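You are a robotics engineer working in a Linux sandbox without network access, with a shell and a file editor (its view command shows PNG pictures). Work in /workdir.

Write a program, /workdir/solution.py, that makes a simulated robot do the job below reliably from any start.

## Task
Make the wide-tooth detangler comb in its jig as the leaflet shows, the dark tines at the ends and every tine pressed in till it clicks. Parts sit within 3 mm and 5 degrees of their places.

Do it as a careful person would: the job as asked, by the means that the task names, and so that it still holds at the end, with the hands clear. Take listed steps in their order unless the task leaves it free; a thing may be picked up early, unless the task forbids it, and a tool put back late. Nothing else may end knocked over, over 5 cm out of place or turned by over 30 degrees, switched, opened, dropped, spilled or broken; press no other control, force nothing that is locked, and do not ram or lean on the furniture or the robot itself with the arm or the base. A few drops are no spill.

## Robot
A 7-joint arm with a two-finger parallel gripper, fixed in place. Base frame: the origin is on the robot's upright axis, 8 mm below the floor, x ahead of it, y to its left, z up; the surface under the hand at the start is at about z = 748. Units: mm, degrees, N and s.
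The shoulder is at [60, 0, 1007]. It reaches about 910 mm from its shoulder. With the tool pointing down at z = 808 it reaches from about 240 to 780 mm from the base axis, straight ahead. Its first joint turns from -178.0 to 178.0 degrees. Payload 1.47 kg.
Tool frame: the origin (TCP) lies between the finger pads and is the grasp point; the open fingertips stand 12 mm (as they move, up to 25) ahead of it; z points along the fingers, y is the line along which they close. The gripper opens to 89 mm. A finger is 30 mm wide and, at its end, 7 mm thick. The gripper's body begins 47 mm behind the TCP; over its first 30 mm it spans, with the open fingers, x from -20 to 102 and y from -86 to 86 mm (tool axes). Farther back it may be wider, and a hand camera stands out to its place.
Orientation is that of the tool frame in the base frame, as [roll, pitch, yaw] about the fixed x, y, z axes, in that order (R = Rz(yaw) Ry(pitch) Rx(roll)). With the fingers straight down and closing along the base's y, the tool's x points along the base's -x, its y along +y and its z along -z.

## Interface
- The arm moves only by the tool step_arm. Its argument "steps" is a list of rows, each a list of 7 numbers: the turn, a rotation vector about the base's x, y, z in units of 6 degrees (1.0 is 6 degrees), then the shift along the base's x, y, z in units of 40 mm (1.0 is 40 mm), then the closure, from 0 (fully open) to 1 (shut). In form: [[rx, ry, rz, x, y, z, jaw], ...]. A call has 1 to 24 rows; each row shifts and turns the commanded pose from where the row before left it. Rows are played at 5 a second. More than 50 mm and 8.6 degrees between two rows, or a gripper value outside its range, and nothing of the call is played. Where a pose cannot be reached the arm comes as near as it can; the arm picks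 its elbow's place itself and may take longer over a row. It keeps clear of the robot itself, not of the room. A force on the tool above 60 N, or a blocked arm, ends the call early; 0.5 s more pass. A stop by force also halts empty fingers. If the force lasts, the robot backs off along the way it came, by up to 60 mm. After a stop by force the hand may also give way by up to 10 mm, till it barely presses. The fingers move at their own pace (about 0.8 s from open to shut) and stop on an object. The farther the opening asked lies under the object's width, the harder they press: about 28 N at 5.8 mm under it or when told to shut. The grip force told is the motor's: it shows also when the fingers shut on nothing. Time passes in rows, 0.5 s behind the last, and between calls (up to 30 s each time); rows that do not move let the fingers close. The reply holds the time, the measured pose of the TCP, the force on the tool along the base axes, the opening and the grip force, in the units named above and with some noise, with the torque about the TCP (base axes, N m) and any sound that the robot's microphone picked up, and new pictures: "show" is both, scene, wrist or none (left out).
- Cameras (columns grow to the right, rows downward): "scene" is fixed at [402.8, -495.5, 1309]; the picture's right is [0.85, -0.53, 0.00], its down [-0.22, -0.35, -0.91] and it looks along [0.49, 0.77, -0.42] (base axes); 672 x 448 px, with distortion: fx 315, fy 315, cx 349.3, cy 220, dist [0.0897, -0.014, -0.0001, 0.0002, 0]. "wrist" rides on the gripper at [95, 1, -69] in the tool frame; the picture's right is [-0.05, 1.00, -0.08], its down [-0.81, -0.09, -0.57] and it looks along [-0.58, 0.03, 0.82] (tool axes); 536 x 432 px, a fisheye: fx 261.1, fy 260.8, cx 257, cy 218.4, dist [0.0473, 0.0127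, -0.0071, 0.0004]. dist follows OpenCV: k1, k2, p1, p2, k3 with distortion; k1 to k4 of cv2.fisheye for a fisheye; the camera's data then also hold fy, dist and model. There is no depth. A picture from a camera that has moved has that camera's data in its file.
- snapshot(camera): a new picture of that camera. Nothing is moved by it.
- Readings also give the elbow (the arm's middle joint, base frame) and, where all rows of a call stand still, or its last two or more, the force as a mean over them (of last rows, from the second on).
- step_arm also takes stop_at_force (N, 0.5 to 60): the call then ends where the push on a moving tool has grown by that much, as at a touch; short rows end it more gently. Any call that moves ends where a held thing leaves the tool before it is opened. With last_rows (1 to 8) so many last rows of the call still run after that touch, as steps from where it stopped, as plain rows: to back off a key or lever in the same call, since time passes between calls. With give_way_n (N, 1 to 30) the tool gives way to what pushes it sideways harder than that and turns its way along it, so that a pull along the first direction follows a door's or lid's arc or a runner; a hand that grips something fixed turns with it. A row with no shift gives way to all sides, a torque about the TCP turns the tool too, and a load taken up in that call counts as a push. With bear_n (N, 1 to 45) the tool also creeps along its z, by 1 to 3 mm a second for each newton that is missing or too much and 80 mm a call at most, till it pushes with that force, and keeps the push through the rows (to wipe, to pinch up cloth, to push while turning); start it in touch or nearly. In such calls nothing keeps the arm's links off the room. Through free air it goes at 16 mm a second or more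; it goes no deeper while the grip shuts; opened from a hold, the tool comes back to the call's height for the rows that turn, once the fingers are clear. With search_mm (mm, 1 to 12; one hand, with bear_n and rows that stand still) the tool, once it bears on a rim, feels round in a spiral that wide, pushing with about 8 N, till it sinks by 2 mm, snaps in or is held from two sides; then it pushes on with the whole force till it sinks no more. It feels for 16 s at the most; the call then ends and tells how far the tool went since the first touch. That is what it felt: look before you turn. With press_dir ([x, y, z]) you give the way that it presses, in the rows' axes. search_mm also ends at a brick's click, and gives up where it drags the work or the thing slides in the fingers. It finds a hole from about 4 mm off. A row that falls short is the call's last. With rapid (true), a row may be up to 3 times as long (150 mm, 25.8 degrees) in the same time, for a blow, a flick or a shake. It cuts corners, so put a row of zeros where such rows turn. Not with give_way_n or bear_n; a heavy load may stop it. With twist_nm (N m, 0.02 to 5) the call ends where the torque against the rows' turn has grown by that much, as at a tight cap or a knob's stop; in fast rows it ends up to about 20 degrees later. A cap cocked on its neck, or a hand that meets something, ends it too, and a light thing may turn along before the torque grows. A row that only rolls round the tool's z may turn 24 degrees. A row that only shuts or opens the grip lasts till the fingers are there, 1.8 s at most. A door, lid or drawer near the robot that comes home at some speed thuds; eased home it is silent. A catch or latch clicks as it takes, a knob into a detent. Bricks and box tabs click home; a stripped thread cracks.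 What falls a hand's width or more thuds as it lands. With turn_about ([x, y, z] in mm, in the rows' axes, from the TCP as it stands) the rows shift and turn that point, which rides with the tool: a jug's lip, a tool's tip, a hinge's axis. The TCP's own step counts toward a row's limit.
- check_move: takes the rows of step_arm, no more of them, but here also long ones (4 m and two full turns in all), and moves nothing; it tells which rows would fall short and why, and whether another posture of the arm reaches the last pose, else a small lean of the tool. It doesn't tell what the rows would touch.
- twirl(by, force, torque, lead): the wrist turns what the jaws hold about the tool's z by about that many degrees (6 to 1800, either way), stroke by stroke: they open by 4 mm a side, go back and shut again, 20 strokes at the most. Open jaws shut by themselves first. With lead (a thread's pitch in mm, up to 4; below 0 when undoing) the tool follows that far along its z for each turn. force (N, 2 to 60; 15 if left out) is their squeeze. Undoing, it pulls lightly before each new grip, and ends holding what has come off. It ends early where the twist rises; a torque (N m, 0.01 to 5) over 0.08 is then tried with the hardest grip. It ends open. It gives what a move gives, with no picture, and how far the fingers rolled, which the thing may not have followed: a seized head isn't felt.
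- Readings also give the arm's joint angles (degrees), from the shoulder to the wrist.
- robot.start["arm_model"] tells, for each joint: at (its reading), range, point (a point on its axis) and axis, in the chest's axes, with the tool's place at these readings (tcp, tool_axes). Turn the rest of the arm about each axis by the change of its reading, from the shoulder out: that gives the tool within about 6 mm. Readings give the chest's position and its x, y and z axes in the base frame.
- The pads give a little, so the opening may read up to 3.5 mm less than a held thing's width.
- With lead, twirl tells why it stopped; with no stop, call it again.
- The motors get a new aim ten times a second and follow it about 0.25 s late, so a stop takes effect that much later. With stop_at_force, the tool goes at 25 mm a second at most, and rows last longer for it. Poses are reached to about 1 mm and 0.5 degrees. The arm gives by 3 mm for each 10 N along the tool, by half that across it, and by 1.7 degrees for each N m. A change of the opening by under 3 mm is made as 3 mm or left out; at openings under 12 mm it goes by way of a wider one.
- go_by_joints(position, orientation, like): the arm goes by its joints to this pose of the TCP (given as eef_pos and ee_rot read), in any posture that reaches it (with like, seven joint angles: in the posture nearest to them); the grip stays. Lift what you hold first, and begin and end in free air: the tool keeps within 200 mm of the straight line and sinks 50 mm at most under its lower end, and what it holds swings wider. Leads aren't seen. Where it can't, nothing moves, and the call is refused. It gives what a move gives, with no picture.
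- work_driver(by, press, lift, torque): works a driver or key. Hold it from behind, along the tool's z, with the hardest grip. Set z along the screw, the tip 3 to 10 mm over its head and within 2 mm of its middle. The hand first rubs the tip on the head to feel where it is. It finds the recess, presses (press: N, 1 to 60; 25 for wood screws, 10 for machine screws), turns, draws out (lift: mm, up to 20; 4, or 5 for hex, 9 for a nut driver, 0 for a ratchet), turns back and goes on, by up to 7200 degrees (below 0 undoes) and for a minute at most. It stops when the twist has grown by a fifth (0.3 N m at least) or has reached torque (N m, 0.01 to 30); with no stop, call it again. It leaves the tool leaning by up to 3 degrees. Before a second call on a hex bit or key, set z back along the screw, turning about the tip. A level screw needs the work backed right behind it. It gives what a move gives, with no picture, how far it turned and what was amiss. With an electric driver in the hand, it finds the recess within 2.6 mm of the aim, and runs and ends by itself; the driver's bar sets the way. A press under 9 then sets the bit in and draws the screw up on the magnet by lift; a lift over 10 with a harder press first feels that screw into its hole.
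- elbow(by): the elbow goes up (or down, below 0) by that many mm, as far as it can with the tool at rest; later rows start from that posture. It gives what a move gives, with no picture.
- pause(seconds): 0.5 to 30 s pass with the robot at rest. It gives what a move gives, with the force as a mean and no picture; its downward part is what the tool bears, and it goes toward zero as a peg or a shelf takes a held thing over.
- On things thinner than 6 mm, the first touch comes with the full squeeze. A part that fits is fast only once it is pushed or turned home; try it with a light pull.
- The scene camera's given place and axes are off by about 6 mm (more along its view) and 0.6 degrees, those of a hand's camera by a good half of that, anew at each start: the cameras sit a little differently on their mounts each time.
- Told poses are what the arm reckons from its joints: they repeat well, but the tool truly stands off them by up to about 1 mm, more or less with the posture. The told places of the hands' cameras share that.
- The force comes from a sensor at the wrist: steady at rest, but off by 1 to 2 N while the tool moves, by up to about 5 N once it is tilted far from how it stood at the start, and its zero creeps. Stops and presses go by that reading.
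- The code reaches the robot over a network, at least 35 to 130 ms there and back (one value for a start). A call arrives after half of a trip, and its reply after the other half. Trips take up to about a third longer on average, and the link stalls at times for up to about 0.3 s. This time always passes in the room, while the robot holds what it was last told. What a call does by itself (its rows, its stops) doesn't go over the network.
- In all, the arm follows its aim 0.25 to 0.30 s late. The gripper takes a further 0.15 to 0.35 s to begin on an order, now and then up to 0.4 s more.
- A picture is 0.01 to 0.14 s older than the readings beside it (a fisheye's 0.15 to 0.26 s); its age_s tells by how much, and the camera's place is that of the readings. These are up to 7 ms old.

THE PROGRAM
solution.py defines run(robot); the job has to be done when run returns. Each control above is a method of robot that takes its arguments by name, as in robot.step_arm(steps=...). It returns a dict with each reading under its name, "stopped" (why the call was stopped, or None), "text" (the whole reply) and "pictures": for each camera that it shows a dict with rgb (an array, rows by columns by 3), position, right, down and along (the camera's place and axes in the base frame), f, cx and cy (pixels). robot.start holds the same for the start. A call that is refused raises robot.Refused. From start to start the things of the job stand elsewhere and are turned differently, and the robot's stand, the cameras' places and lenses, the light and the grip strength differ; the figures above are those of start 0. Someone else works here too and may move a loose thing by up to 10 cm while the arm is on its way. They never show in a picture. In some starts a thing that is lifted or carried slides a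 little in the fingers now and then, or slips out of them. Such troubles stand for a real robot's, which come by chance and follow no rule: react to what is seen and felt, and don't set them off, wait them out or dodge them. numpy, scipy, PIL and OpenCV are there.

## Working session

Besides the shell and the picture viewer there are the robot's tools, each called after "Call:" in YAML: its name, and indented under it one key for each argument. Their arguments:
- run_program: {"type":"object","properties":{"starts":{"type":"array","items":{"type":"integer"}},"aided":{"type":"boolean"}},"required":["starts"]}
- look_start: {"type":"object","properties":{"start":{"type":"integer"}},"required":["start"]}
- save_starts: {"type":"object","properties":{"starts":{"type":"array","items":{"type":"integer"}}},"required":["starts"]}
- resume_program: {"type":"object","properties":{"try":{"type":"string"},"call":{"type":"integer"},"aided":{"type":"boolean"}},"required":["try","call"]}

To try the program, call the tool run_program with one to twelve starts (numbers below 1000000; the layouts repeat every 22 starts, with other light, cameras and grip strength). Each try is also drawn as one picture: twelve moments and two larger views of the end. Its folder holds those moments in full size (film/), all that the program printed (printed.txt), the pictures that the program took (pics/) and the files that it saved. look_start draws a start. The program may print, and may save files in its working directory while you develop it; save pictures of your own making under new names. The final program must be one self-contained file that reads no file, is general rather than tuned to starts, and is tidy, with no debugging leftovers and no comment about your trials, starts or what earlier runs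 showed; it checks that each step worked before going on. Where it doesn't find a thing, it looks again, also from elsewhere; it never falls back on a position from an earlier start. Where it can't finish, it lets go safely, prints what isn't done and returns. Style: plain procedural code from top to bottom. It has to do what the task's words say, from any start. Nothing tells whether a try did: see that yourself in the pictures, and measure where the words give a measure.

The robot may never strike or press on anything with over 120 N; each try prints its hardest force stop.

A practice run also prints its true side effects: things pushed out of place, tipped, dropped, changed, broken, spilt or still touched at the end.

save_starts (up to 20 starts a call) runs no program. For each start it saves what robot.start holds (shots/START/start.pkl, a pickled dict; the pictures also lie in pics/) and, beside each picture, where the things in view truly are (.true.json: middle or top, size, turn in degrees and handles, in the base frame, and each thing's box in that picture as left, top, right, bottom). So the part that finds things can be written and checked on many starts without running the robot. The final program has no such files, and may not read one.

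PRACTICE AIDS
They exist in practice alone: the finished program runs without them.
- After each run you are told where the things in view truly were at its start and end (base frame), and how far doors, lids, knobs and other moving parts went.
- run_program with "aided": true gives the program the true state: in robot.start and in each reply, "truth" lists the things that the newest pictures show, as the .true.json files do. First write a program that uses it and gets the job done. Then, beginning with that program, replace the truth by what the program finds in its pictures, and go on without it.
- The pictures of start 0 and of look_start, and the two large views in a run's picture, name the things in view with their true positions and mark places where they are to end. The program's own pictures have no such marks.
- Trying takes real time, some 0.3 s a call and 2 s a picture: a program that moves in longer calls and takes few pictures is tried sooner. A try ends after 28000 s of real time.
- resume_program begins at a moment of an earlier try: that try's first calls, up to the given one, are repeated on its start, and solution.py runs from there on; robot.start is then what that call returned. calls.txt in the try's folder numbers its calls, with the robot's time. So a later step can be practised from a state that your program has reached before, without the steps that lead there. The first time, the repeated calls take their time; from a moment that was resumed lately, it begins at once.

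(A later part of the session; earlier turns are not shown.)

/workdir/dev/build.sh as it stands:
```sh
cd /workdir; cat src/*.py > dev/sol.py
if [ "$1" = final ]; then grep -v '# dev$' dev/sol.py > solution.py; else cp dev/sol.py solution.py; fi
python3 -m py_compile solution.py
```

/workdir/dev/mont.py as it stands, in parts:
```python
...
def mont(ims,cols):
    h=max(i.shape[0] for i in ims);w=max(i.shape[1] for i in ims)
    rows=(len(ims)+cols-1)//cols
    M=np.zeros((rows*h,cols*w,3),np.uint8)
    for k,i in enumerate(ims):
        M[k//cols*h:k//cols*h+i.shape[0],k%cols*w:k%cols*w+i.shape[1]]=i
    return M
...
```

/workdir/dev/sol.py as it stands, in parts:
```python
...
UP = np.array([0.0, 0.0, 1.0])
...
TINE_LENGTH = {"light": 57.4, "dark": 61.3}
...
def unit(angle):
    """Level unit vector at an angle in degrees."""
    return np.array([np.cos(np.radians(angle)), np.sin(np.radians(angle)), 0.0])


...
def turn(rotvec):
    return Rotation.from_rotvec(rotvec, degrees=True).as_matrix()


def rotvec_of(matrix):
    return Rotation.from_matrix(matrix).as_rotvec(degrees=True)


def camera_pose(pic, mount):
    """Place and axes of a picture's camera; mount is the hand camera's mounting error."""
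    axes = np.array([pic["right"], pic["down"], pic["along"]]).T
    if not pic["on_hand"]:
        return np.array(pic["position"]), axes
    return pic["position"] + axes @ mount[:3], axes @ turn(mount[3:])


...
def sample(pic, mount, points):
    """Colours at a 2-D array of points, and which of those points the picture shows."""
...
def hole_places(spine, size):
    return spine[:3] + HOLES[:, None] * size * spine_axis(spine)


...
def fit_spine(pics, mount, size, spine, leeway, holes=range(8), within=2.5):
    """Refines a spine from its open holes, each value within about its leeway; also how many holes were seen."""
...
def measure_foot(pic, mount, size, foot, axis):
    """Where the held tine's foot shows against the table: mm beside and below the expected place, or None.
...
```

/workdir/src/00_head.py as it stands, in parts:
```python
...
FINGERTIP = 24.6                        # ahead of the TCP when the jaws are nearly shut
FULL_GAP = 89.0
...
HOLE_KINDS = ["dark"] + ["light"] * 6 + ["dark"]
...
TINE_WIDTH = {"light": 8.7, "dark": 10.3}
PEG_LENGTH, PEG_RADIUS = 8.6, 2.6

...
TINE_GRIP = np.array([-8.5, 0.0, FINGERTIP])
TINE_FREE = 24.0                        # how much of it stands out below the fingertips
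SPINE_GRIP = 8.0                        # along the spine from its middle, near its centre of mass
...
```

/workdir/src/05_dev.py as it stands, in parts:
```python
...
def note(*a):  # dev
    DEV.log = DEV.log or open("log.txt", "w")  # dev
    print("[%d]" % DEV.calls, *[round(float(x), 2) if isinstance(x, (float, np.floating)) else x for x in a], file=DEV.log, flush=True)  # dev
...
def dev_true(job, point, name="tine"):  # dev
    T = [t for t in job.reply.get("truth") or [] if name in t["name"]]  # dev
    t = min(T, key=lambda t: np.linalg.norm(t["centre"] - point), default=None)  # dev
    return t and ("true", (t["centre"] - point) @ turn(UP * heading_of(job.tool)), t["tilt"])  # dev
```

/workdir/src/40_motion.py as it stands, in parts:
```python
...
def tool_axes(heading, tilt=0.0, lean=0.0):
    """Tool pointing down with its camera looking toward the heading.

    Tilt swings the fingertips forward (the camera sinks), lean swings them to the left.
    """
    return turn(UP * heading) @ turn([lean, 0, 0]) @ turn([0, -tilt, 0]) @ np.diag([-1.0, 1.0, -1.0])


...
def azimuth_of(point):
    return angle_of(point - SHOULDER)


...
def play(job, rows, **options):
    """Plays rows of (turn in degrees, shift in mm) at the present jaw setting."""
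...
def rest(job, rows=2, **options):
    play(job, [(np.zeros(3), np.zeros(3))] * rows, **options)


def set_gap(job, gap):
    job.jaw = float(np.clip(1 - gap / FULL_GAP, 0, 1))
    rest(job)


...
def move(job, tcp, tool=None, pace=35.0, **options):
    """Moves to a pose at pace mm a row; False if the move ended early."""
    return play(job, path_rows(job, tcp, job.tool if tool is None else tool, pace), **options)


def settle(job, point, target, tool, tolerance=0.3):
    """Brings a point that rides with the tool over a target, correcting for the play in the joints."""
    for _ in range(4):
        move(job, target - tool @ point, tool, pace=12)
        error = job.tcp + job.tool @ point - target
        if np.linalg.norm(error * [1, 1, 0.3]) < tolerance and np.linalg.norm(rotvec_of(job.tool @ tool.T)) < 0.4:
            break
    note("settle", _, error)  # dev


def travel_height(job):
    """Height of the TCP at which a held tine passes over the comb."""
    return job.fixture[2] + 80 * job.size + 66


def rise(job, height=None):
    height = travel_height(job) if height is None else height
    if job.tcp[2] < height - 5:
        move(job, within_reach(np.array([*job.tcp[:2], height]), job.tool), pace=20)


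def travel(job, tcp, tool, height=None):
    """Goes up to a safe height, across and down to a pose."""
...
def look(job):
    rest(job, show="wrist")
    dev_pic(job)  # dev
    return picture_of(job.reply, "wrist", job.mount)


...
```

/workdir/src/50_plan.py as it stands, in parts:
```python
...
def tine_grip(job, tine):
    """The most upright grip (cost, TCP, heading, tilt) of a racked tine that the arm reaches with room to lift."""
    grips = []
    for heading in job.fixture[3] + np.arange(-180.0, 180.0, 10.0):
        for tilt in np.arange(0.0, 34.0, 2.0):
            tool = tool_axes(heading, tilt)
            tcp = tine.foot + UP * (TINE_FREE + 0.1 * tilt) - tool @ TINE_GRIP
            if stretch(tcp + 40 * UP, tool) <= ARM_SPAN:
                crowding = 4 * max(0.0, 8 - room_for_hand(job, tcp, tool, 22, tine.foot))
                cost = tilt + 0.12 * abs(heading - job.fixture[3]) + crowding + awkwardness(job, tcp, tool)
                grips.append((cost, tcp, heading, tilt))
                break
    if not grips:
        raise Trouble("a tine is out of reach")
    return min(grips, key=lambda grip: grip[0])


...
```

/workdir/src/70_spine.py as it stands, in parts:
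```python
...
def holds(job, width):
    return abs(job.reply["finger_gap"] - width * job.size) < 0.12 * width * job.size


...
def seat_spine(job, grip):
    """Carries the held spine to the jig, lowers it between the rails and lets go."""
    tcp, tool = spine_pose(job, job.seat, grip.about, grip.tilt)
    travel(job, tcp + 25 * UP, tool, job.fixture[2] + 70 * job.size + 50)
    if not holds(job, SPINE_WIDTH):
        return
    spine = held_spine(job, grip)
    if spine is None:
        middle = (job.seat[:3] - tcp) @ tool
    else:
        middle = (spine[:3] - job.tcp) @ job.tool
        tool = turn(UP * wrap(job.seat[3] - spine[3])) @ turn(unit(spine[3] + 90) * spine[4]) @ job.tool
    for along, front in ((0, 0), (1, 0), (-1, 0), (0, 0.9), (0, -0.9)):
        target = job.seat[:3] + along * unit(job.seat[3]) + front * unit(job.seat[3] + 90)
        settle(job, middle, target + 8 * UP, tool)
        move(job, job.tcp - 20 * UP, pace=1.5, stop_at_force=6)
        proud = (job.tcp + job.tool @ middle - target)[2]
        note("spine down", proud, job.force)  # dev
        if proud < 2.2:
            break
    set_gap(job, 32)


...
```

```bash
cd /workdir && grep -v "foot edge" runs/010_start1/log.txt | cut -c1-150 | sed -n 10,150p
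```

```text
[44] spine off [0.1  0.42 1.12] 0.05 0.01
[44] TAKE dark [382.81 174.08 742.71] cost 0.0 heading 0.0 tilt 0.0
[50] settle 2 [-0.03  0.08 -0.71]
[51] gap 11.5 11.53 [-0.31  0.18  0.1 ] 20.9
[56] holes [-0.45  0.83  0.6 ] -0.06 8
[56] foot [0. 2.] ('true', array([-0.31,  0.5 , -0.84]), 0)
[56] forward -0.15
[61] settle 3 [-0.22 -0.07 -0.31]
[63]    press [ 0.39 -0.5  -2.21] [-0.17 -0.45  1.3 ] 
[64]    press [ 0.39 -0.45 -2.33] [-0.22 -0.86  3.6 ] 
[65]    press [ 0.13 -0.09 -4.43] [-0.4  -0.98  4.  ] 
[66]    press [ 0.17 -0.5  -5.31] [ 0.64 -0.44  6.5 ] 
[67]    press [ 0.21 -0.57 -5.74] [-0.71 -0.22  8.1 ] 
[68]    press [ 0.15 -0.17 -6.34] [ 0.2   0.51 11.2 ] 
[69]    press [-0.11 -0.25 -7.17] [-0.31 -0.16 12.4 ] 
[70]    press [-0.5  -0.41 -8.67] [-0.2  -0.25 12.7 ] 
[71]    press [  1.41  -0.38 -13.36] [-0.54 -1.41  9.  ] snap
[72]    eased [2.03 1.62 1.8 ]
[73] RESULT 0 True
[73] TAKE light [388.89 218.45 742.71] cost 0.0 heading 0.0 tilt 0.0
[78] settle 0 [0.19 0.1  0.39]
[79] gap 10.1 9.74 [-0.19  0.    0.16] 21.2
[84] holes [1.2  0.12 0.61] 0.14 7
[84] foot [0.  2.6] ('true', array([-0.09,  0.74, -1.06]), 0)
[84] forward -0.66
[89] settle 3 [ 0.16  0.1  -0.11]
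[91]    press [-0.71 -0.4  -2.41] [0.09 0.18 1.36] 
[92]    press [-0.29 -0.52 -2.52] [-0.3   0.03  3.56] 
[93]    press [-0.41 -0.4  -3.42] [0.59 0.15 5.76] 
[94]    press [ 0.09 -0.34 -4.83] [-0.54  0.3   6.16] 
[95]    press [ 0.09 -0.42 -5.33] [-0.17  0.55  8.36] 
[96]    press [-0.53 -0.3  -6.13] [-0.86 -0.25  9.16] 
[97]    press [-0.22 -0.25 -7.15] [ 0.1   0.08 11.46] 
[98]    press [-0.09 -0.43 -9.05] [ 0.18  0.2  12.26] 
[99]    press [  0.02  -0.48 -10.66] [-0.23 -0.47 12.36] 
[100]    press [  0.32  -0.34 -12.37] [-0.51 -0.61 13.06] 
[101]    press [  0.02  -0.38 -14.17] [-0.61 -0.62 13.16] 
[102]    eased [2.29 0.93 0.26]
[103] RESULT 1 False
[103] TAKE light [376.72 129.71 742.71] cost 0.0 heading 0.0 tilt 0.0
[108] settle 0 [ 0.25 -0.25 -0.01]
[109] gap 10.1 9.74 [-0.33  0.25  0.08] 21.3
[114] holes [1.46 0.15 0.51] 0.13 6
[114] foot [0.   2.15] ('true', array([-0.17,  0.06, -0.54]), 0)
[114] forward -0.27
[119] settle 3 [ 0.54 -0.24  0.04]
[121]    press [-0.87  0.12 -2.06] [-0.18 -0.2   1.25] 
[122]    press [-0.77  0.16 -2.18] [-0.32 -0.62  3.35] 
[123]    press [-0.25  0.12 -4.09] [-0.92  0.11  4.05] 
[124]    press [-0.37  0.11 -4.68] [ 0.46 -0.41  5.95] 
[125]    press [-0.53  0.01 -5.51] [-0.1   0.02  8.75] 
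[126]    press [-0.51 -0.09 -6.31] [ 0.39  0.08 10.25] 
[127]    press [-0.88 -0.2  -7.13] [-0.25 -0.41 11.35] 
[128]    press [-0.68 -0.18 -8.93] [-0.63  0.15 11.95] 
[129]    press [  0.5   -0.03 -13.83] [-2.74 -1.35  6.95] snap
[130]    eased [ 3.9   0.67 -0.45]
[131] RESULT 2 True
[131] TAKE light [370.64  85.33 742.71] cost 0.0 heading 0.0 tilt 0.0
[139] settle 3 [-0.86  0.12 -0.51]
[140] gap 10.1 9.74 [-0.22  0.24  0.17] 21.0
[145] holes [1.5 0.3 0.3] 0.14 5
[145] foot [0.   1.85] ('true', array([ 0.36,  0.32, -1.14]), 0)
[145] forward 0.01
[150] settle 3 [ 0.97  0.15 -0.37]
[152]    press [-0.9   0.13 -1.57] [-0.18 -0.22  1.72] 
[153]    press [-0.9   0.16 -1.78] [-0.34 -0.54  3.32] 
[154]    press [-0.65 -0.11 -4.  ] [-0.76  0.31  3.82] 
[155]    press [-0.94 -0.07 -4.5 ] [0.08 0.83 6.42] 
[156]    press [-0.93 -0.13 -5.01] [-0.24  0.18  8.12] 
[157]    press [-0.93 -0.21 -6.01] [ 0.44  0.37 10.72] 
[158]    press [-1.01 -0.21 -6.92] [-0.21 -0.02 11.52] 
[159]    press [-1.18  0.27 -9.42] [-2.19 -1.8   6.82] 
[160]    press [ -0.94   0.11 -12.74] [-1.11 -0.85  9.42] snap
[161]    eased [0.41 0.19 2.42]
[162] RESULT 3 True
[162] TAKE light [773.02  75.38 742.71] cost 14.0 heading -100.0 tilt 2.0
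[168] settle 1 [ 0.04 -0.27 -0.1 ]
[169] gap 9.7 9.74 [-0.24  0.35  0.1 ] 20.9
[174] holes [1.57 0.11 0.14] 0.14 4
[174] foot [-0.2  1.4] ('true', array([-0.03, -0.56, -0.56]), 0)
[174] forward 0.3
[179] settle 3 [ 0.55  0.13 -0.11]
[181]    press [-0.92 -0.37 -1.6 ] [ 0.03 -0.14  1.63] 
[182]    press [-0.43 -0.21 -1.81] [-0.3   0.02  3.33] 
[183]    press [-0.44 -0.18 -2.81] [ 0.47 -0.38  5.23] 
[184]    press [-0.31 -0.18 -4.53] [-0.03  0.26  5.73] 
[185]    press [-0.31 -0.16 -4.74] [-0.18 -0.07  7.93] 
[186]    press [-0.6  -0.3  -5.54] [ 0.58  0.24 10.33] 
[187]    press [-0.46 -0.55 -6.46] [ 0.04 -0.24 11.63] 
[188]    press [-0.3  -0.23 -8.26] [-0.24 -0.38 12.03] 
[189]    press [  0.81  -0.18 -10.46] [-0.66 -0.23 12.43] 
[190]    press [  0.63  -0.4  -11.76] [ 0.41  0.02 13.43] 
[191]    press [  0.52  -0.27 -13.18] [-0.2  -0.67 13.73] 
[192]    press [  0.68  -0.56 -14.69] [-0.22  0.23 15.33] 
[193]    eased [2.59 0.14 1.63]
[194] RESULT 4 False
[194] TAKE light [779.1  119.75 742.71] cost 18.4 heading -120.0 tilt 4.0
[200] settle 1 [-0.15  0.1  -0.36]
[201] gap 10.1 9.74 [-0.24  0.09 -0.02] 20.5
[206] holes [1.7  0.11 0.09] 0.12 3
[206] foot [-0.2   2.15] ('true', array([ 0.05,  0.36, -1.29]), 0)
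[206] forward -0.5
[211] settle 3 [0.21 0.73 0.02]
[213]    press [-0.48 -0.99 -1.78] [0.1  0.16 1.73] 
[214]    press [-0.45 -0.98 -1.92] [-0.82  0.23  3.23] 
[215]    press [-0.56 -0.89 -2.82] [-0.35  0.5   5.13] 
[216]    press [-0.56 -0.85 -4.43] [-0.47 -0.12  6.23] 
[217]    press [-0.49 -0.83 -5.12] [-0.08  0.03  8.43] 
[218]    press [-0.46 -1.03 -5.62] [ 0.68  0.34 10.23] 
[219]    press [-0.56 -0.93 -6.43] [ 0.33 -0.02 11.63] 
[220]    press [-0.35 -1.01 -8.03] [ 0.33 -0.02 12.03] 
[221]    press [-0.15 -0.95 -9.95] [-0.41  0.19 12.53] 
[222]    press [ -0.02  -1.04 -13.76] [-2.8  -0.75  7.93] snap
[223]    eased [ 2.58  0.46 -0.07]
[224] RESULT 5 True
[224] TAKE light [785.18 164.13 742.71] cost 22.4 heading -120.0 tilt 8.0
[232] settle 3 [-0.43  0.83  0.31]
[233] gap 10.1 9.74 [-0.18  0.06 -0.15] 20.2
[238] holes [ 1.88 -0.62  0.09] 0.02 2
[238] foot [-0.7   0.95] ('true', array([ 0.11,  0.21, -0.29]), 2)
[238] forward 0.56
[243] settle 3 [ 0.51 -0.29 -0.24]
[245]    press [-0.92 -0.15 -2.02] [ 0.24 -0.05  1.43] 
[246]    press [-0.59 -0.16 -1.96] [-0.62  0.34  3.33] 
[247]    press [-0.7  -0.08 -2.86] [-0.34  0.48  5.23] 
[248]    press [-0.69 -0.04 -4.5 ] [-1.13 -0.34  5.03] 
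[249]    press [-0.8  -0.07 -5.18] [-0.1   0.21  8.23] 
[250]    press [-0.68 -0.25 -5.88] [0.71 0.22 9.93] 
[251]    press [-0.68 -0.23 -6.3 ] [ 0.36 -0.23 11.43] 
[252]    press [-0.29 -0.14 -8.39] [ 0.04 -0.78 11.43] 
[253]    press [  0.13  -0.28 -10.59] [-0.4  -1.25 11.43] 
[254]    press [  0.26  -0.35 -11.32] [-0.25 -0.92 12.43] 
[255]    press [  0.2   -0.57 -13.54] [-1.32 -0.46 12.53] 
[256]    press [  0.55  -0.25 -17.42] [-1.82 -1.24  9.53] 
[257]    eased [ 2.77  0.18 -0.07]
[258] RESULT 6 False
[258] TAKE dark [766.94  31.01 742.71] cost 8.4 heading -70.0 tilt 0.0
[266] settle 3 [ 0.47 -0.5  -1.01]
[267] gap 11.5 11.53 [-0.05  0.13 -0.21] 21.0
[272] holes [1.8  0.26 0.05] -0.0 1
[272] foot [0.1  2.75] ('true', array([-1.02, -0.46, -1.31]), 1)
```

```bash
cd /workdir && cat dev/mont.py; cat > dev/v1.py <<'E'
import pickle,sys,cv2,numpy as np
ims=[]
for f in sys.argv[2:]:
    p,j=pickle.load(open(f,'rb'))
    im=p['rgb'][120:400,170:350]
    ims.append(cv2.resize(im,None,fx=2.6,fy=2.6,interpolation=cv2.INTER_CUBIC))
cv2.imwrite(sys.argv[1],np.hstack(ims)[...,::-1])
E
python3 dev/v1.py /tmp/a.png runs/010_start0/p070.pkl runs/010_start9/p261.pkl runs/010_start9/p295.pkl runs/010_start1/p272.pkl
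```

```text
import pickle,cv2,numpy as np,json
def mont(ims,cols):
    h=max(i.shape[0] for i in ims);w=max(i.shape[1] for i in ims)
    rows=(len(ims)+cols-1)//cols
    M=np.zeros((rows*h,cols*w,3),np.uint8)
    for k,i in enumerate(ims):
        M[k//cols*h:k//cols*h+i.shape[0],k%cols*w:k%cols*w+i.shape[1]]=i
    return M
if __name__=='__main__':
  for cam in ['wrist','scene']:
    for g in range(2):
        ims=[]
        for s in range(g*12,min(22,g*12+12)):
            d=pickle.load(open(f'shots/{s}/start.pkl','rb'))
            i=d['pictures'][cam]['rgb'][...,::-1].copy()
            cv2.putText(i,str(s),(10,30),0,1,(0,0,255),2)
            ims.append(i)
        cv2.imwrite(f'tmp/{cam}{g}.jpg',mont(ims,4 if cam=='wrist' else 3))
  for s in range(22):
    d=pickle.load(open(f'shots/{s}/start.pkl','rb'))
    print(s,d['eef_pos'],d['ee_rot'],d['joint angles'])
    T={}
    for cam in ['wrist','scene']:
        for t in json.load(open(f'shots/{s}/pics/000_{cam}.true.json'))['things']:
            T[tuple(t['centre'])]=t
    for t in T.values():
        if t['name']=='comb spine': print('   ',t['centre'],t['size'],t['yaw'],t['tilt'],t['foot_top_z'])
    print('   ',[(t['name'][0],*map(int,t['centre'][:2])) for t in T.values() if 'tine' in t['name']], {(t['name'][0],*t['size'],*t['foot_top_z']) for t in T.values() if 'tine' in t['name']})
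```

View /tmp/a.png

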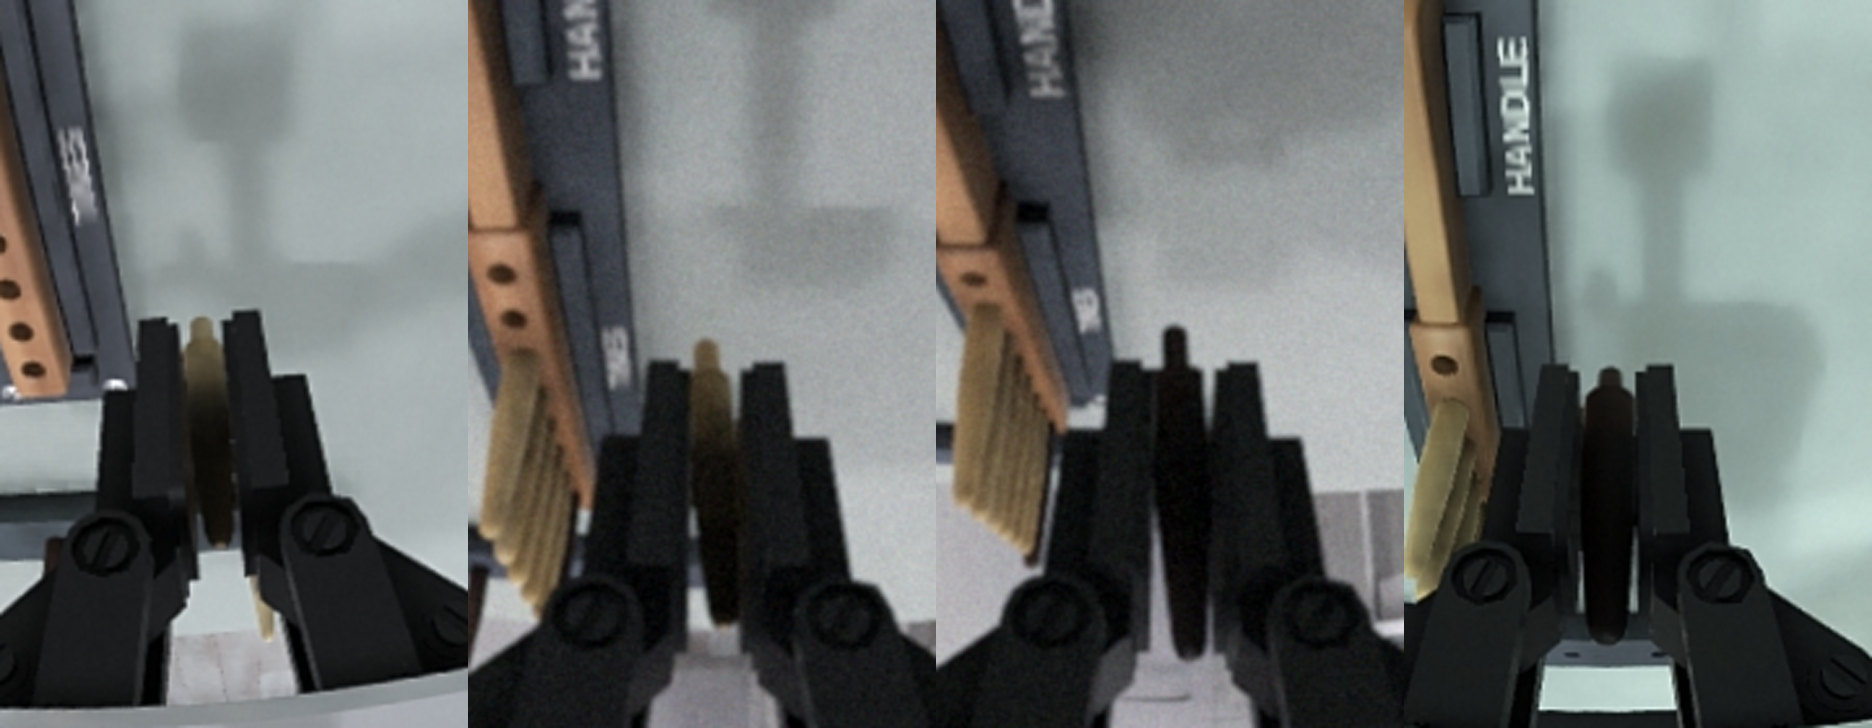

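```bash
cd /workdir && cat > dev/v2.py <<'E'
import sys; sys.path.insert(0,'dev')
from sol import *
ims=[]
for f,tilt,kind in [('runs/010_start0/p070.pkl',0,'light'),('runs/010_start9/p261.pkl',10,'light'),('runs/010_start9/p295.pkl',26,'dark'),('runs/010_start1/p272.pkl',0,'dark'),('runs/010_start1/p238.pkl',8,'light')]:
    p,j=pickle.load(open(f,'rb'))
    T=[t for t in p['truth'] if 'tine' in t['name']]
    t=min(T,key=lambda t:np.linalg.norm(t['centre']-p['tcp']))
    print(t, j['size'])
    c=np.array(t['centre'],float); L=TINE_LENGTH[kind]*j['size']
    h=np.arange(-8,L+8,0.1); y=np.arange(-12,12,0.1)
    pts=c+(h[:,None,None]-L/2)*UP+y[None,:,None]*p['tool'][:,1]
    col,_=sample(p,j['mount'],pts)
    im=(255*(col/255)**0.5).astype(np.uint8).copy()
    for k in range(0,int(L),5):
        r=int((k*j['size']+8)*10); cv2.line(im,(0,r),(20,r),(255,0,0)); cv2.putText(im,str(k),(22,r+4),0,0.4,(255,255,0))
    r=int((L+8)*10); cv2.line(im,(0,r),(60,r),(0,255,0))
    ims.append(im)
from mont import mont
cv2.imwrite('/tmp/a.png',mont(ims,5)[...,::-1])
E
python3 dev/v2.py
```

```text
{'name': 'comb tine', 'centre': [552.0, 279.0, 821.0], 'size': [9.0, 9.0, 57.0], 'yaw': -131.0, 'tilt': 1, 'foot_top_z': [792.0, 849.0]} 0.9993048393041155
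{'name': 'comb tine', 'centre': [609.0, -221.0, 824.0], 'size': [9.0, 9.0, 59.0], 'yaw': -106.0, 'tilt': 3, 'foot_top_z': [794.0, 854.0]} 1.0296997398595695
{'name': 'end tine', 'centre': [600.0, -231.0, 826.0], 'size': [11.0, 11.0, 63.0], 'yaw': -124.0, 'tilt': 3, 'foot_top_z': [795.0, 858.0]} 1.0296997398595695
{'name': 'end tine', 'centre': [597.0, 75.0, 816.0], 'size': [12.0, 12.0, 69.0], 'yaw': 62.0, 'tilt': 1, 'foot_top_z': [782.0, 851.0]} 1.119696766268079
{'name': 'comb tine', 'centre': [579.0, 76.0, 815.0], 'size': [10.0, 10.0, 64.0], 'yaw': 111.0, 'tilt': 2, 'foot_top_z': [782.0, 847.0]} 1.119696766268079
```

View /tmp/a.png

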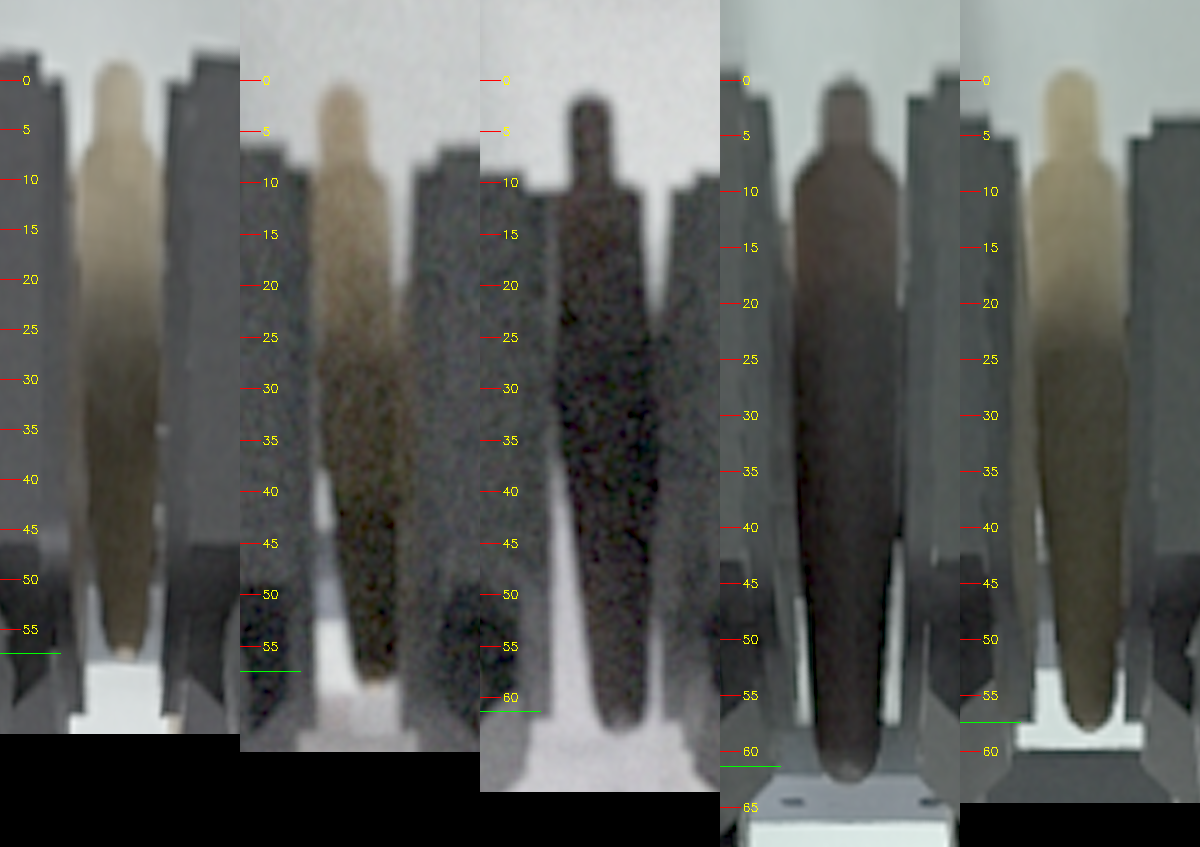

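```bash
cd /workdir && cat dev/t_fit.py; ls runs/009_start0 runs/010_start9 | head -60; cat > dev/v3.py <<'E'
import sys,glob; sys.path.insert(0,'dev')
from sol import *
for s in (0,9,1):
  for f in sorted(glob.glob(f'runs/010_start{s}/p*.pkl'))[-8:]:
    p,j=pickle.load(open(f,'rb'))
    if not 5<p['gap']<13: continue
    out=[]
    for side in (-1,1):
        z=np.arange(15,35,0.05); y=side*(p['gap']/2+np.linspace(3,6,5))
        pts=np.stack([15+0*z[:,None]+0*y,y+0*z[:,None],z[:,None]+0*y],-1)
        col,_=sample(p,j['mount'],p['tcp']+pts@p['tool'].T)
        g=col.mean((1,2)); mid=(g[:40].mean()+g[-40:].mean())/2
        out.append(z[np.argmax(g>mid)])
        y=side*(p['gap']/2+np.arange(3,13,0.05)); z=np.linspace(14,21,8)
        pts=np.stack([15+0*z[:,None]+0*y,y+0*z[:,None],z[:,None]+0*y],-1)
        col,_=sample(p,j['mount'],p['tcp']+pts@p['tool'].T)
        g=col.mean((0,2)); mid=(g[:20].mean()+g[-20:].mean())/2
        out.append(y[np.argmax(g>mid)]-side*p['gap']/2)
    print(f,p['gap'],np.array(out),(p['position']-p['tcp'])@p['tool'],(camera_pose(p,j['mount'])[0]-p['tcp'])@p['tool'])
  print(j['mount'],j['fixture'])
E
python3 dev/v3.py
```

```text
from sol import *
import pickle,json,os,time
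np.set_printoptions(precision=2,suppress=True,linewidth=200)
out={}
for s in range(12):
    c,a,pics=pickle.load(open(f'runs/009_start{s}/pics.pkl','rb'));m=np.zeros(6);t=time.time()
    f0=f=match_screws(pics[0],m,c,a)
    if f is None: print(s,'NONE');continue
    for n in (1,2,4,8): m,f,e=fit_fixture(pics[:n],m,f)
    T={tuple(t['centre']):t for p in pics for t in p['truth'] if 'tine' in t['name']};tc=np.mean(list(T),0)
    sp=[t for p in pics for t in p['truth'] if t['name']=='comb spine'][-1]
    X=screw_places(f);d=unit(sp['yaw']);X=np.vstack([X,[np.r_[sp['centre'][:2],f[2]+21*f[4]]-d*h*f[4] for h in HOLES]])
    obs=[(p,j,project(p,m,q)) for p in pics for j,x in enumerate(X) for q in [measure_disc(p,m,x,3.35*f[4],j<8,3)] if q is not None]
    r=least_squares(lambda z:np.concatenate([project(p,z[:6],z[6:].reshape(-1,3)[j])-uv for p,j,uv in obs]),np.r_[m,X.ravel()],loss='soft_l1',f_scale=.5)
    Y=(r.x[6:].reshape(-1,3)-f[:3])@turn(UP*f[3]);Y-=[*Y[:4,:2].mean(0),Y[:4,2].mean()-7.7*f[4]];S=sp['size'][0]/201
    print(s,len(e),e.mean().round(2),'m',m,'d',f[:3]-[*tc[:2],sp['foot_top_z'][0]],'s %.3f %.3f'%(f[4],S),'jig',abs(Y[:4,:2]).mean(0)/S,'rack',abs(Y[4:8]).mean(0)/[1,S,S],Y[4:8,:2].mean(0),'hole %.2f %.2f'%(np.linalg.norm(Y[8]-Y[15])/7/S,Y[8:,2].mean()/S),len(obs),r.fun.std().round(2),r.x[:3]-m[:3])
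    out[s]=(m,f)
pickle.dump(out,open('tmp/fits.pkl','wb'))
runs/009_start0:
calls.txt
film
film.png
pics
pics.pkl
printed.txt
solution.py

runs/010_start9:
calls.txt
film
film.png
log.txt
p005.pkl
p007.pkl
p009.pkl
p011.pkl
p013.pkl
p015.pkl
p017.pkl
p019.pkl
p021.pkl
p025.pkl
p033.pkl
p042.pkl
p044.pkl
p057.pkl
p090.pkl
p123.pkl
p159.pkl
p194.pkl
p226.pkl
p261.pkl
p295.pkl
p313.pkl
pics
printed.txt
solution.py
runs/010_start0/p070.pkl 8.7 [23.1 -6.1 23.1  6.6] [ 94.63   0.32 -69.34] [ 93.68   2.36 -68.46]
runs/010_start0/p119.pkl 8.7 [22.9  -5.85 22.95  6.75] [ 94.52   0.62 -69.43] [ 93.57   2.66 -68.56]
runs/010_start0/p150.pkl 8.5 [23.15 -6.8  23.15  6.3 ] [ 94.65  -0.02 -69.47] [ 93.7    2.02 -68.59]
runs/010_start0/p178.pkl 8.7 [23.55 -6.05 23.55  6.8 ] [ 94.98   0.55 -69.47] [ 94.03   2.59 -68.59]
runs/010_start0/p208.pkl 8.7 [23.45 -6.45 23.4   6.4 ] [ 94.68   0.22 -69.21] [ 93.73   2.26 -68.33]
runs/010_start0/p239.pkl 10.3 [23.3  -6.4  23.3   6.55] [ 94.7    0.23 -69.3 ] [ 93.75   2.26 -68.42]
[ 2.02  0.09  1.33 -0.65  0.05 -0.27] [600.44 218.61 747.46  89.84   1.  ]
runs/010_start9/p090.pkl 9.2 [22.4  -5.65 22.3   6.55] [ 88.17  -0.97 -63.79] [ 86.19  -1.89 -59.99]
runs/010_start9/p123.pkl 9.2 [22.65 -5.7  22.5   6.5 ] [ 88.44  -1.03 -63.71] [ 86.46  -1.95 -59.91]
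runs/010_start9/p159.pkl 9.2 [22.5 -5.4 22.3  6.7] [ 88.25  -0.69 -63.8 ] [ 86.26  -1.62 -59.99]
runs/010_start9/p194.pkl 9.2 [22.75 -5.85 22.6   6.5 ] [ 88.45  -0.94 -63.61] [ 86.46  -1.87 -59.8 ]
runs/010_start9/p226.pkl 9.2 [22.75 -5.75 22.55  6.7 ] [ 88.41  -0.74 -63.64] [ 86.43  -1.67 -59.84]
runs/010_start9/p261.pkl 9.2 [22.5  -5.85 22.35  6.55] [ 88.24  -0.9  -63.87] [ 86.26  -1.82 -60.06]
runs/010_start9/p295.pkl 10.8 [22.3  -5.65 21.85  7.  ] [ 88.18  -0.6  -63.97] [ 86.19  -1.52 -60.17]
[-0.97 -0.51  4.25  0.24 -0.09 -0.  ] [ 649.72 -248.72  751.04   44.85    1.03]
runs/010_start1/p084.pkl 10.1 [22.85 -6.   22.7   6.65] [ 94.15   3.53 -69.39] [ 91.91   3.24 -68.38]
runs/010_start1/p114.pkl 10.1 [22.5  -6.05 22.3   6.7 ] [ 94.16   3.63 -69.64] [ 91.92   3.34 -68.63]
runs/010_start1/p145.pkl 10.1 [22.4 -6.  22.2  6.7] [ 93.98   3.72 -69.73] [ 91.75   3.42 -68.72]
runs/010_start1/p174.pkl 9.7 [22.5  -6.45 22.35  6.65] [ 94.13   3.3  -69.56] [ 91.9    3.01 -68.56]
runs/010_start1/p206.pkl 10.1 [23.25 -6.05 22.85  6.5 ] [ 94.21   3.5  -69.29] [ 91.98   3.21 -68.28]
runs/010_start1/p238.pkl 10.1 [23.05 -6.1  22.8   6.45] [ 94.24   3.3  -69.29] [ 92.     3.01 -68.28]
runs/010_start1/p272.pkl 11.5 [23.   -6.5  22.75  6.8 ] [ 94.05   3.41 -69.43] [ 91.82   3.12 -68.42]
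[-0.42  1.52  1.89 -0.03  0.02 -0.02] [577.91 124.73 736.27 172.19   1.12]
```

```bash
cd /workdir && python3 - <<'E'
import re
p='src/40_motion.py'; s=open(p).read()
a=s.index('def settle('); b=s.index('def travel_height')
s=s[:a]+'''def lower_onto(job, point, target, tool):
    """Brings a point that rides with the tool down to a target, correcting on the way for the play in the joints."""
    move(job, target + 10 * UP - tool @ point, tool, pace=15)
    errors = []  # dev
    for height in (6.0, 3.5, 1.5, 0.0):
        error = target + height * UP - job.tcp - job.tool @ point
        errors.append(error[:2])  # dev
        play(job, [(0.5 * rotvec_of(tool @ job.tool.T), error * [0.6, 0.6, 1.0])])
    note("lower", *errors, target - job.tcp - job.tool @ point)  # dev


'''+s[b:]
open(p,'w').write(s)
p='src/70_spine.py'; s=open(p).read()
s=s.replace("settle(job, middle, target + 8 * UP, tool)","lower_onto(job, middle, target + 7 * UP, tool)")
open(p,'w').write(s)
p='src/00_head.py'; s=open(p).read()
s=s.replace("TINE_FREE = 24.0","TINE_FREE = 18.0").replace("PEG_LENGTH, PEG_RADIUS = 8.6, 2.6","PEG_LENGTH, PEG_RADIUS = 8.6, 2.3")
open(p,'w').write(s)
p='src/05_dev.py'; s=open(p).read()
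s=s.replace('''t["tilt"])  # dev''','''t["tilt"], t["yaw"])  # dev''')
open(p,'w').write(s)
E
cat > src/80_tines.py <<'E'
# ---------------------------------------------------------------- the tines

def take_racked_tine(job, kind):
    """Draws the handiest tine of this kind out of its rack; returns how it is held, or None."""
    grips = [(tine_grip(job, tine), tine) for tine in job.racked if tine.kind == kind]
    (cost, tcp, heading, tilt), tine = min(grips, key=lambda pair: pair[0][0])
    note("TAKE", kind, tine.foot, "cost", cost, "heading", heading - job.fixture[3], "tilt", tilt)  # dev
    tool = tool_axes(heading, tilt)
    job.jaw = 1 - 22 / FULL_GAP
    travel(job, tcp + 55 * UP, tool)
    move(job, tcp + 10 * UP, tool, pace=5, stop_at_force=6)
    lower_onto(job, np.zeros(3), tcp, tool)
    set_gap(job, 0)
    job.racked = [other for other in job.racked if other is not tine]
    held = SimpleNamespace(kind=kind, tilt=tilt, foot=(tine.foot - job.tcp) @ job.tool * [1, 0, 1], axis=UP @ tool)
    note("gap", job.reply["finger_gap"], TINE_WIDTH[kind] * job.size, job.force, job.reply["finger_force"])  # dev
    move(job, job.tcp + 20 * UP, pace=5)
    return held if holds(job, TINE_WIDTH[kind]) else None


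def press(job, point, target, deepest, hardest):
    """Presses a point that rides with the tool down on a target in small steps, yielding sideways, then eases off.

    It stops at the click, so many mm below the target, or at the force that hardest gives for the way made since
    the touch. Returns the depth of the touch and that way.
    """
    rest(job)
    unloaded, aim, touch = job.force, job.tcp.copy(), None
    inward = -unit(azimuth_of(job.tcp))
    job.sounds = ""
    for _ in range(40):
        push, off = job.force - unloaded, target - job.tcp - job.tool @ point
        note("   press", -off @ turn(UP * job.fixture[3]), push @ turn(UP * job.fixture[3]), job.reply["finger_gap"], job.sounds)  # dev
        if touch is None and push[2] > 1.8:
            touch = off[2]
        way = 0.0 if touch is None else off[2] - touch
        if "snap" in job.sounds or off[2] > deepest or push[2] > hardest(way):
            break
        if touch is None:
            step = off * [0.5, 0.5, 0] - 1.5 * UP
        else:
            # The arm gives under load, and outward as it does; the aim leads it by as much.
            step = 2.0 * (0.25 * inward - UP) + np.clip(0.2 * push * [1, 1, 0], -0.8, 0.8)
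        play(job, [(np.zeros(3), step)])
        aim += step
    play(job, [(np.zeros(3), (job.tcp - aim) / 2)] * 2)
    note("   eased", job.force - unloaded, touch, way)  # dev
    return touch, way


def caught_sideways(job):
    """Whether the held tine resists a nudge to either side, as it does with its peg in a hole."""
    side, forces = job.tool[:, 1], []
    for shift in (2.0, -4.0, 2.0):
        play(job, [(np.zeros(3), shift * side)] + [(np.zeros(3), np.zeros(3))] * 2)
        forces.append(job.force @ side)
    note("nudge", np.array(forces))  # dev
    return forces[1] - forces[0] > 1.5


def press_from_above(job, index):
    """Presses a started tine home with the shut fingertips; True at its click."""
    tool = tool_axes(job.fixture[3])
    top = hole_places(job.spine, job.size)[index] + (TINE_LENGTH[HOLE_KINDS[index]] - PEG_LENGTH) * job.size * UP
    rise(job, top[2] + FINGERTIP + 22)
    move(job, top + 20 * UP - tool @ TINE_GRIP, tool, pace=15)
    set_gap(job, 0)
    lower_onto(job, TINE_GRIP, top + 9 * UP, tool)
    press(job, TINE_GRIP, top, 4.0, lambda way: 48.0)
    return "snap" in job.sounds


def insert_tine(job, held, index):
    """Brings the held tine to its hole and presses it in; True if it clicked."""
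    angle = job.fixture[3]
    hole = hole_places(job.spine, job.size)[index]
    tool = tool_axes(angle, -20)
    travel(job, hole + 45 * unit(angle + 90) - 10 * unit(angle) + 20 * UP - tool @ held.foot, tool)
    pic = look(job)
    if not holds(job, TINE_WIDTH[held.kind]):
        return False
    spine, seen = fit_spine([pic], job.mount, job.size, job.seat, np.array([1, 1, 0.01, 0.2, 0.01]), range(index, 8))
    note("holes", (spine - job.seat)[:3] @ turn(UP * angle), (spine - job.seat)[3], seen, dev_true(job, job.seat[:3], "spine"))  # dev
    job.spine = spine
    hole = hole_places(spine, job.size)[index]
    seen = measure_foot(pic, job.mount, job.size, held.foot, held.axis)
    note("foot", np.array(seen), dev_true(job, job.tcp + job.tool @ (held.foot + held.axis * TINE_LENGTH[held.kind] * job.size / 2)), held.tilt + 20, held.foot)  # dev
    foot = held.foot
    if seen is not None:
        foot = foot + [0, seen[0], 0]
    tool = tool_axes(angle, held.tilt)
    move(job, hole + 30 * unit(angle + 90) - 3 * unit(angle) + 14 * UP - tool @ foot, tool, pace=15)
    for along in (0, -2.5, 2.5, -5):
        target = hole + along * unit(angle)
        lower_onto(job, foot, target + 3 * UP, tool)
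        touch, way = press(job, foot, target, PEG_LENGTH * job.size + 1, lambda way: 30.0 if way > 0.5 else 8.0)
        if way > 0.5:
            break
    clicked = "snap" in job.sounds
    if not clicked:
        caught_sideways(job)
    set_gap(job, 22)
    return clicked or press_from_above(job, index)


def fit_tine(job, index):
    kind = HOLE_KINDS[index]
    held = take_racked_tine(job, kind)
    ok = held is not None and insert_tine(job, held, index)
    note("RESULT", index, ok)  # dev
    foot = hole_places(job.spine, job.size)[index] - UP * PEG_LENGTH * job.size
    job.fitted.append(SimpleNamespace(foot=foot, kind=kind))


E
sed -i 's/stretch(tcp + 40 \* UP, tool) <= ARM_SPAN:/stretch(tcp + 40 * UP, tool) <= ARM_SPAN:/' src/50_plan.py; sh dev/build.sh
```

```text
(no output)
```

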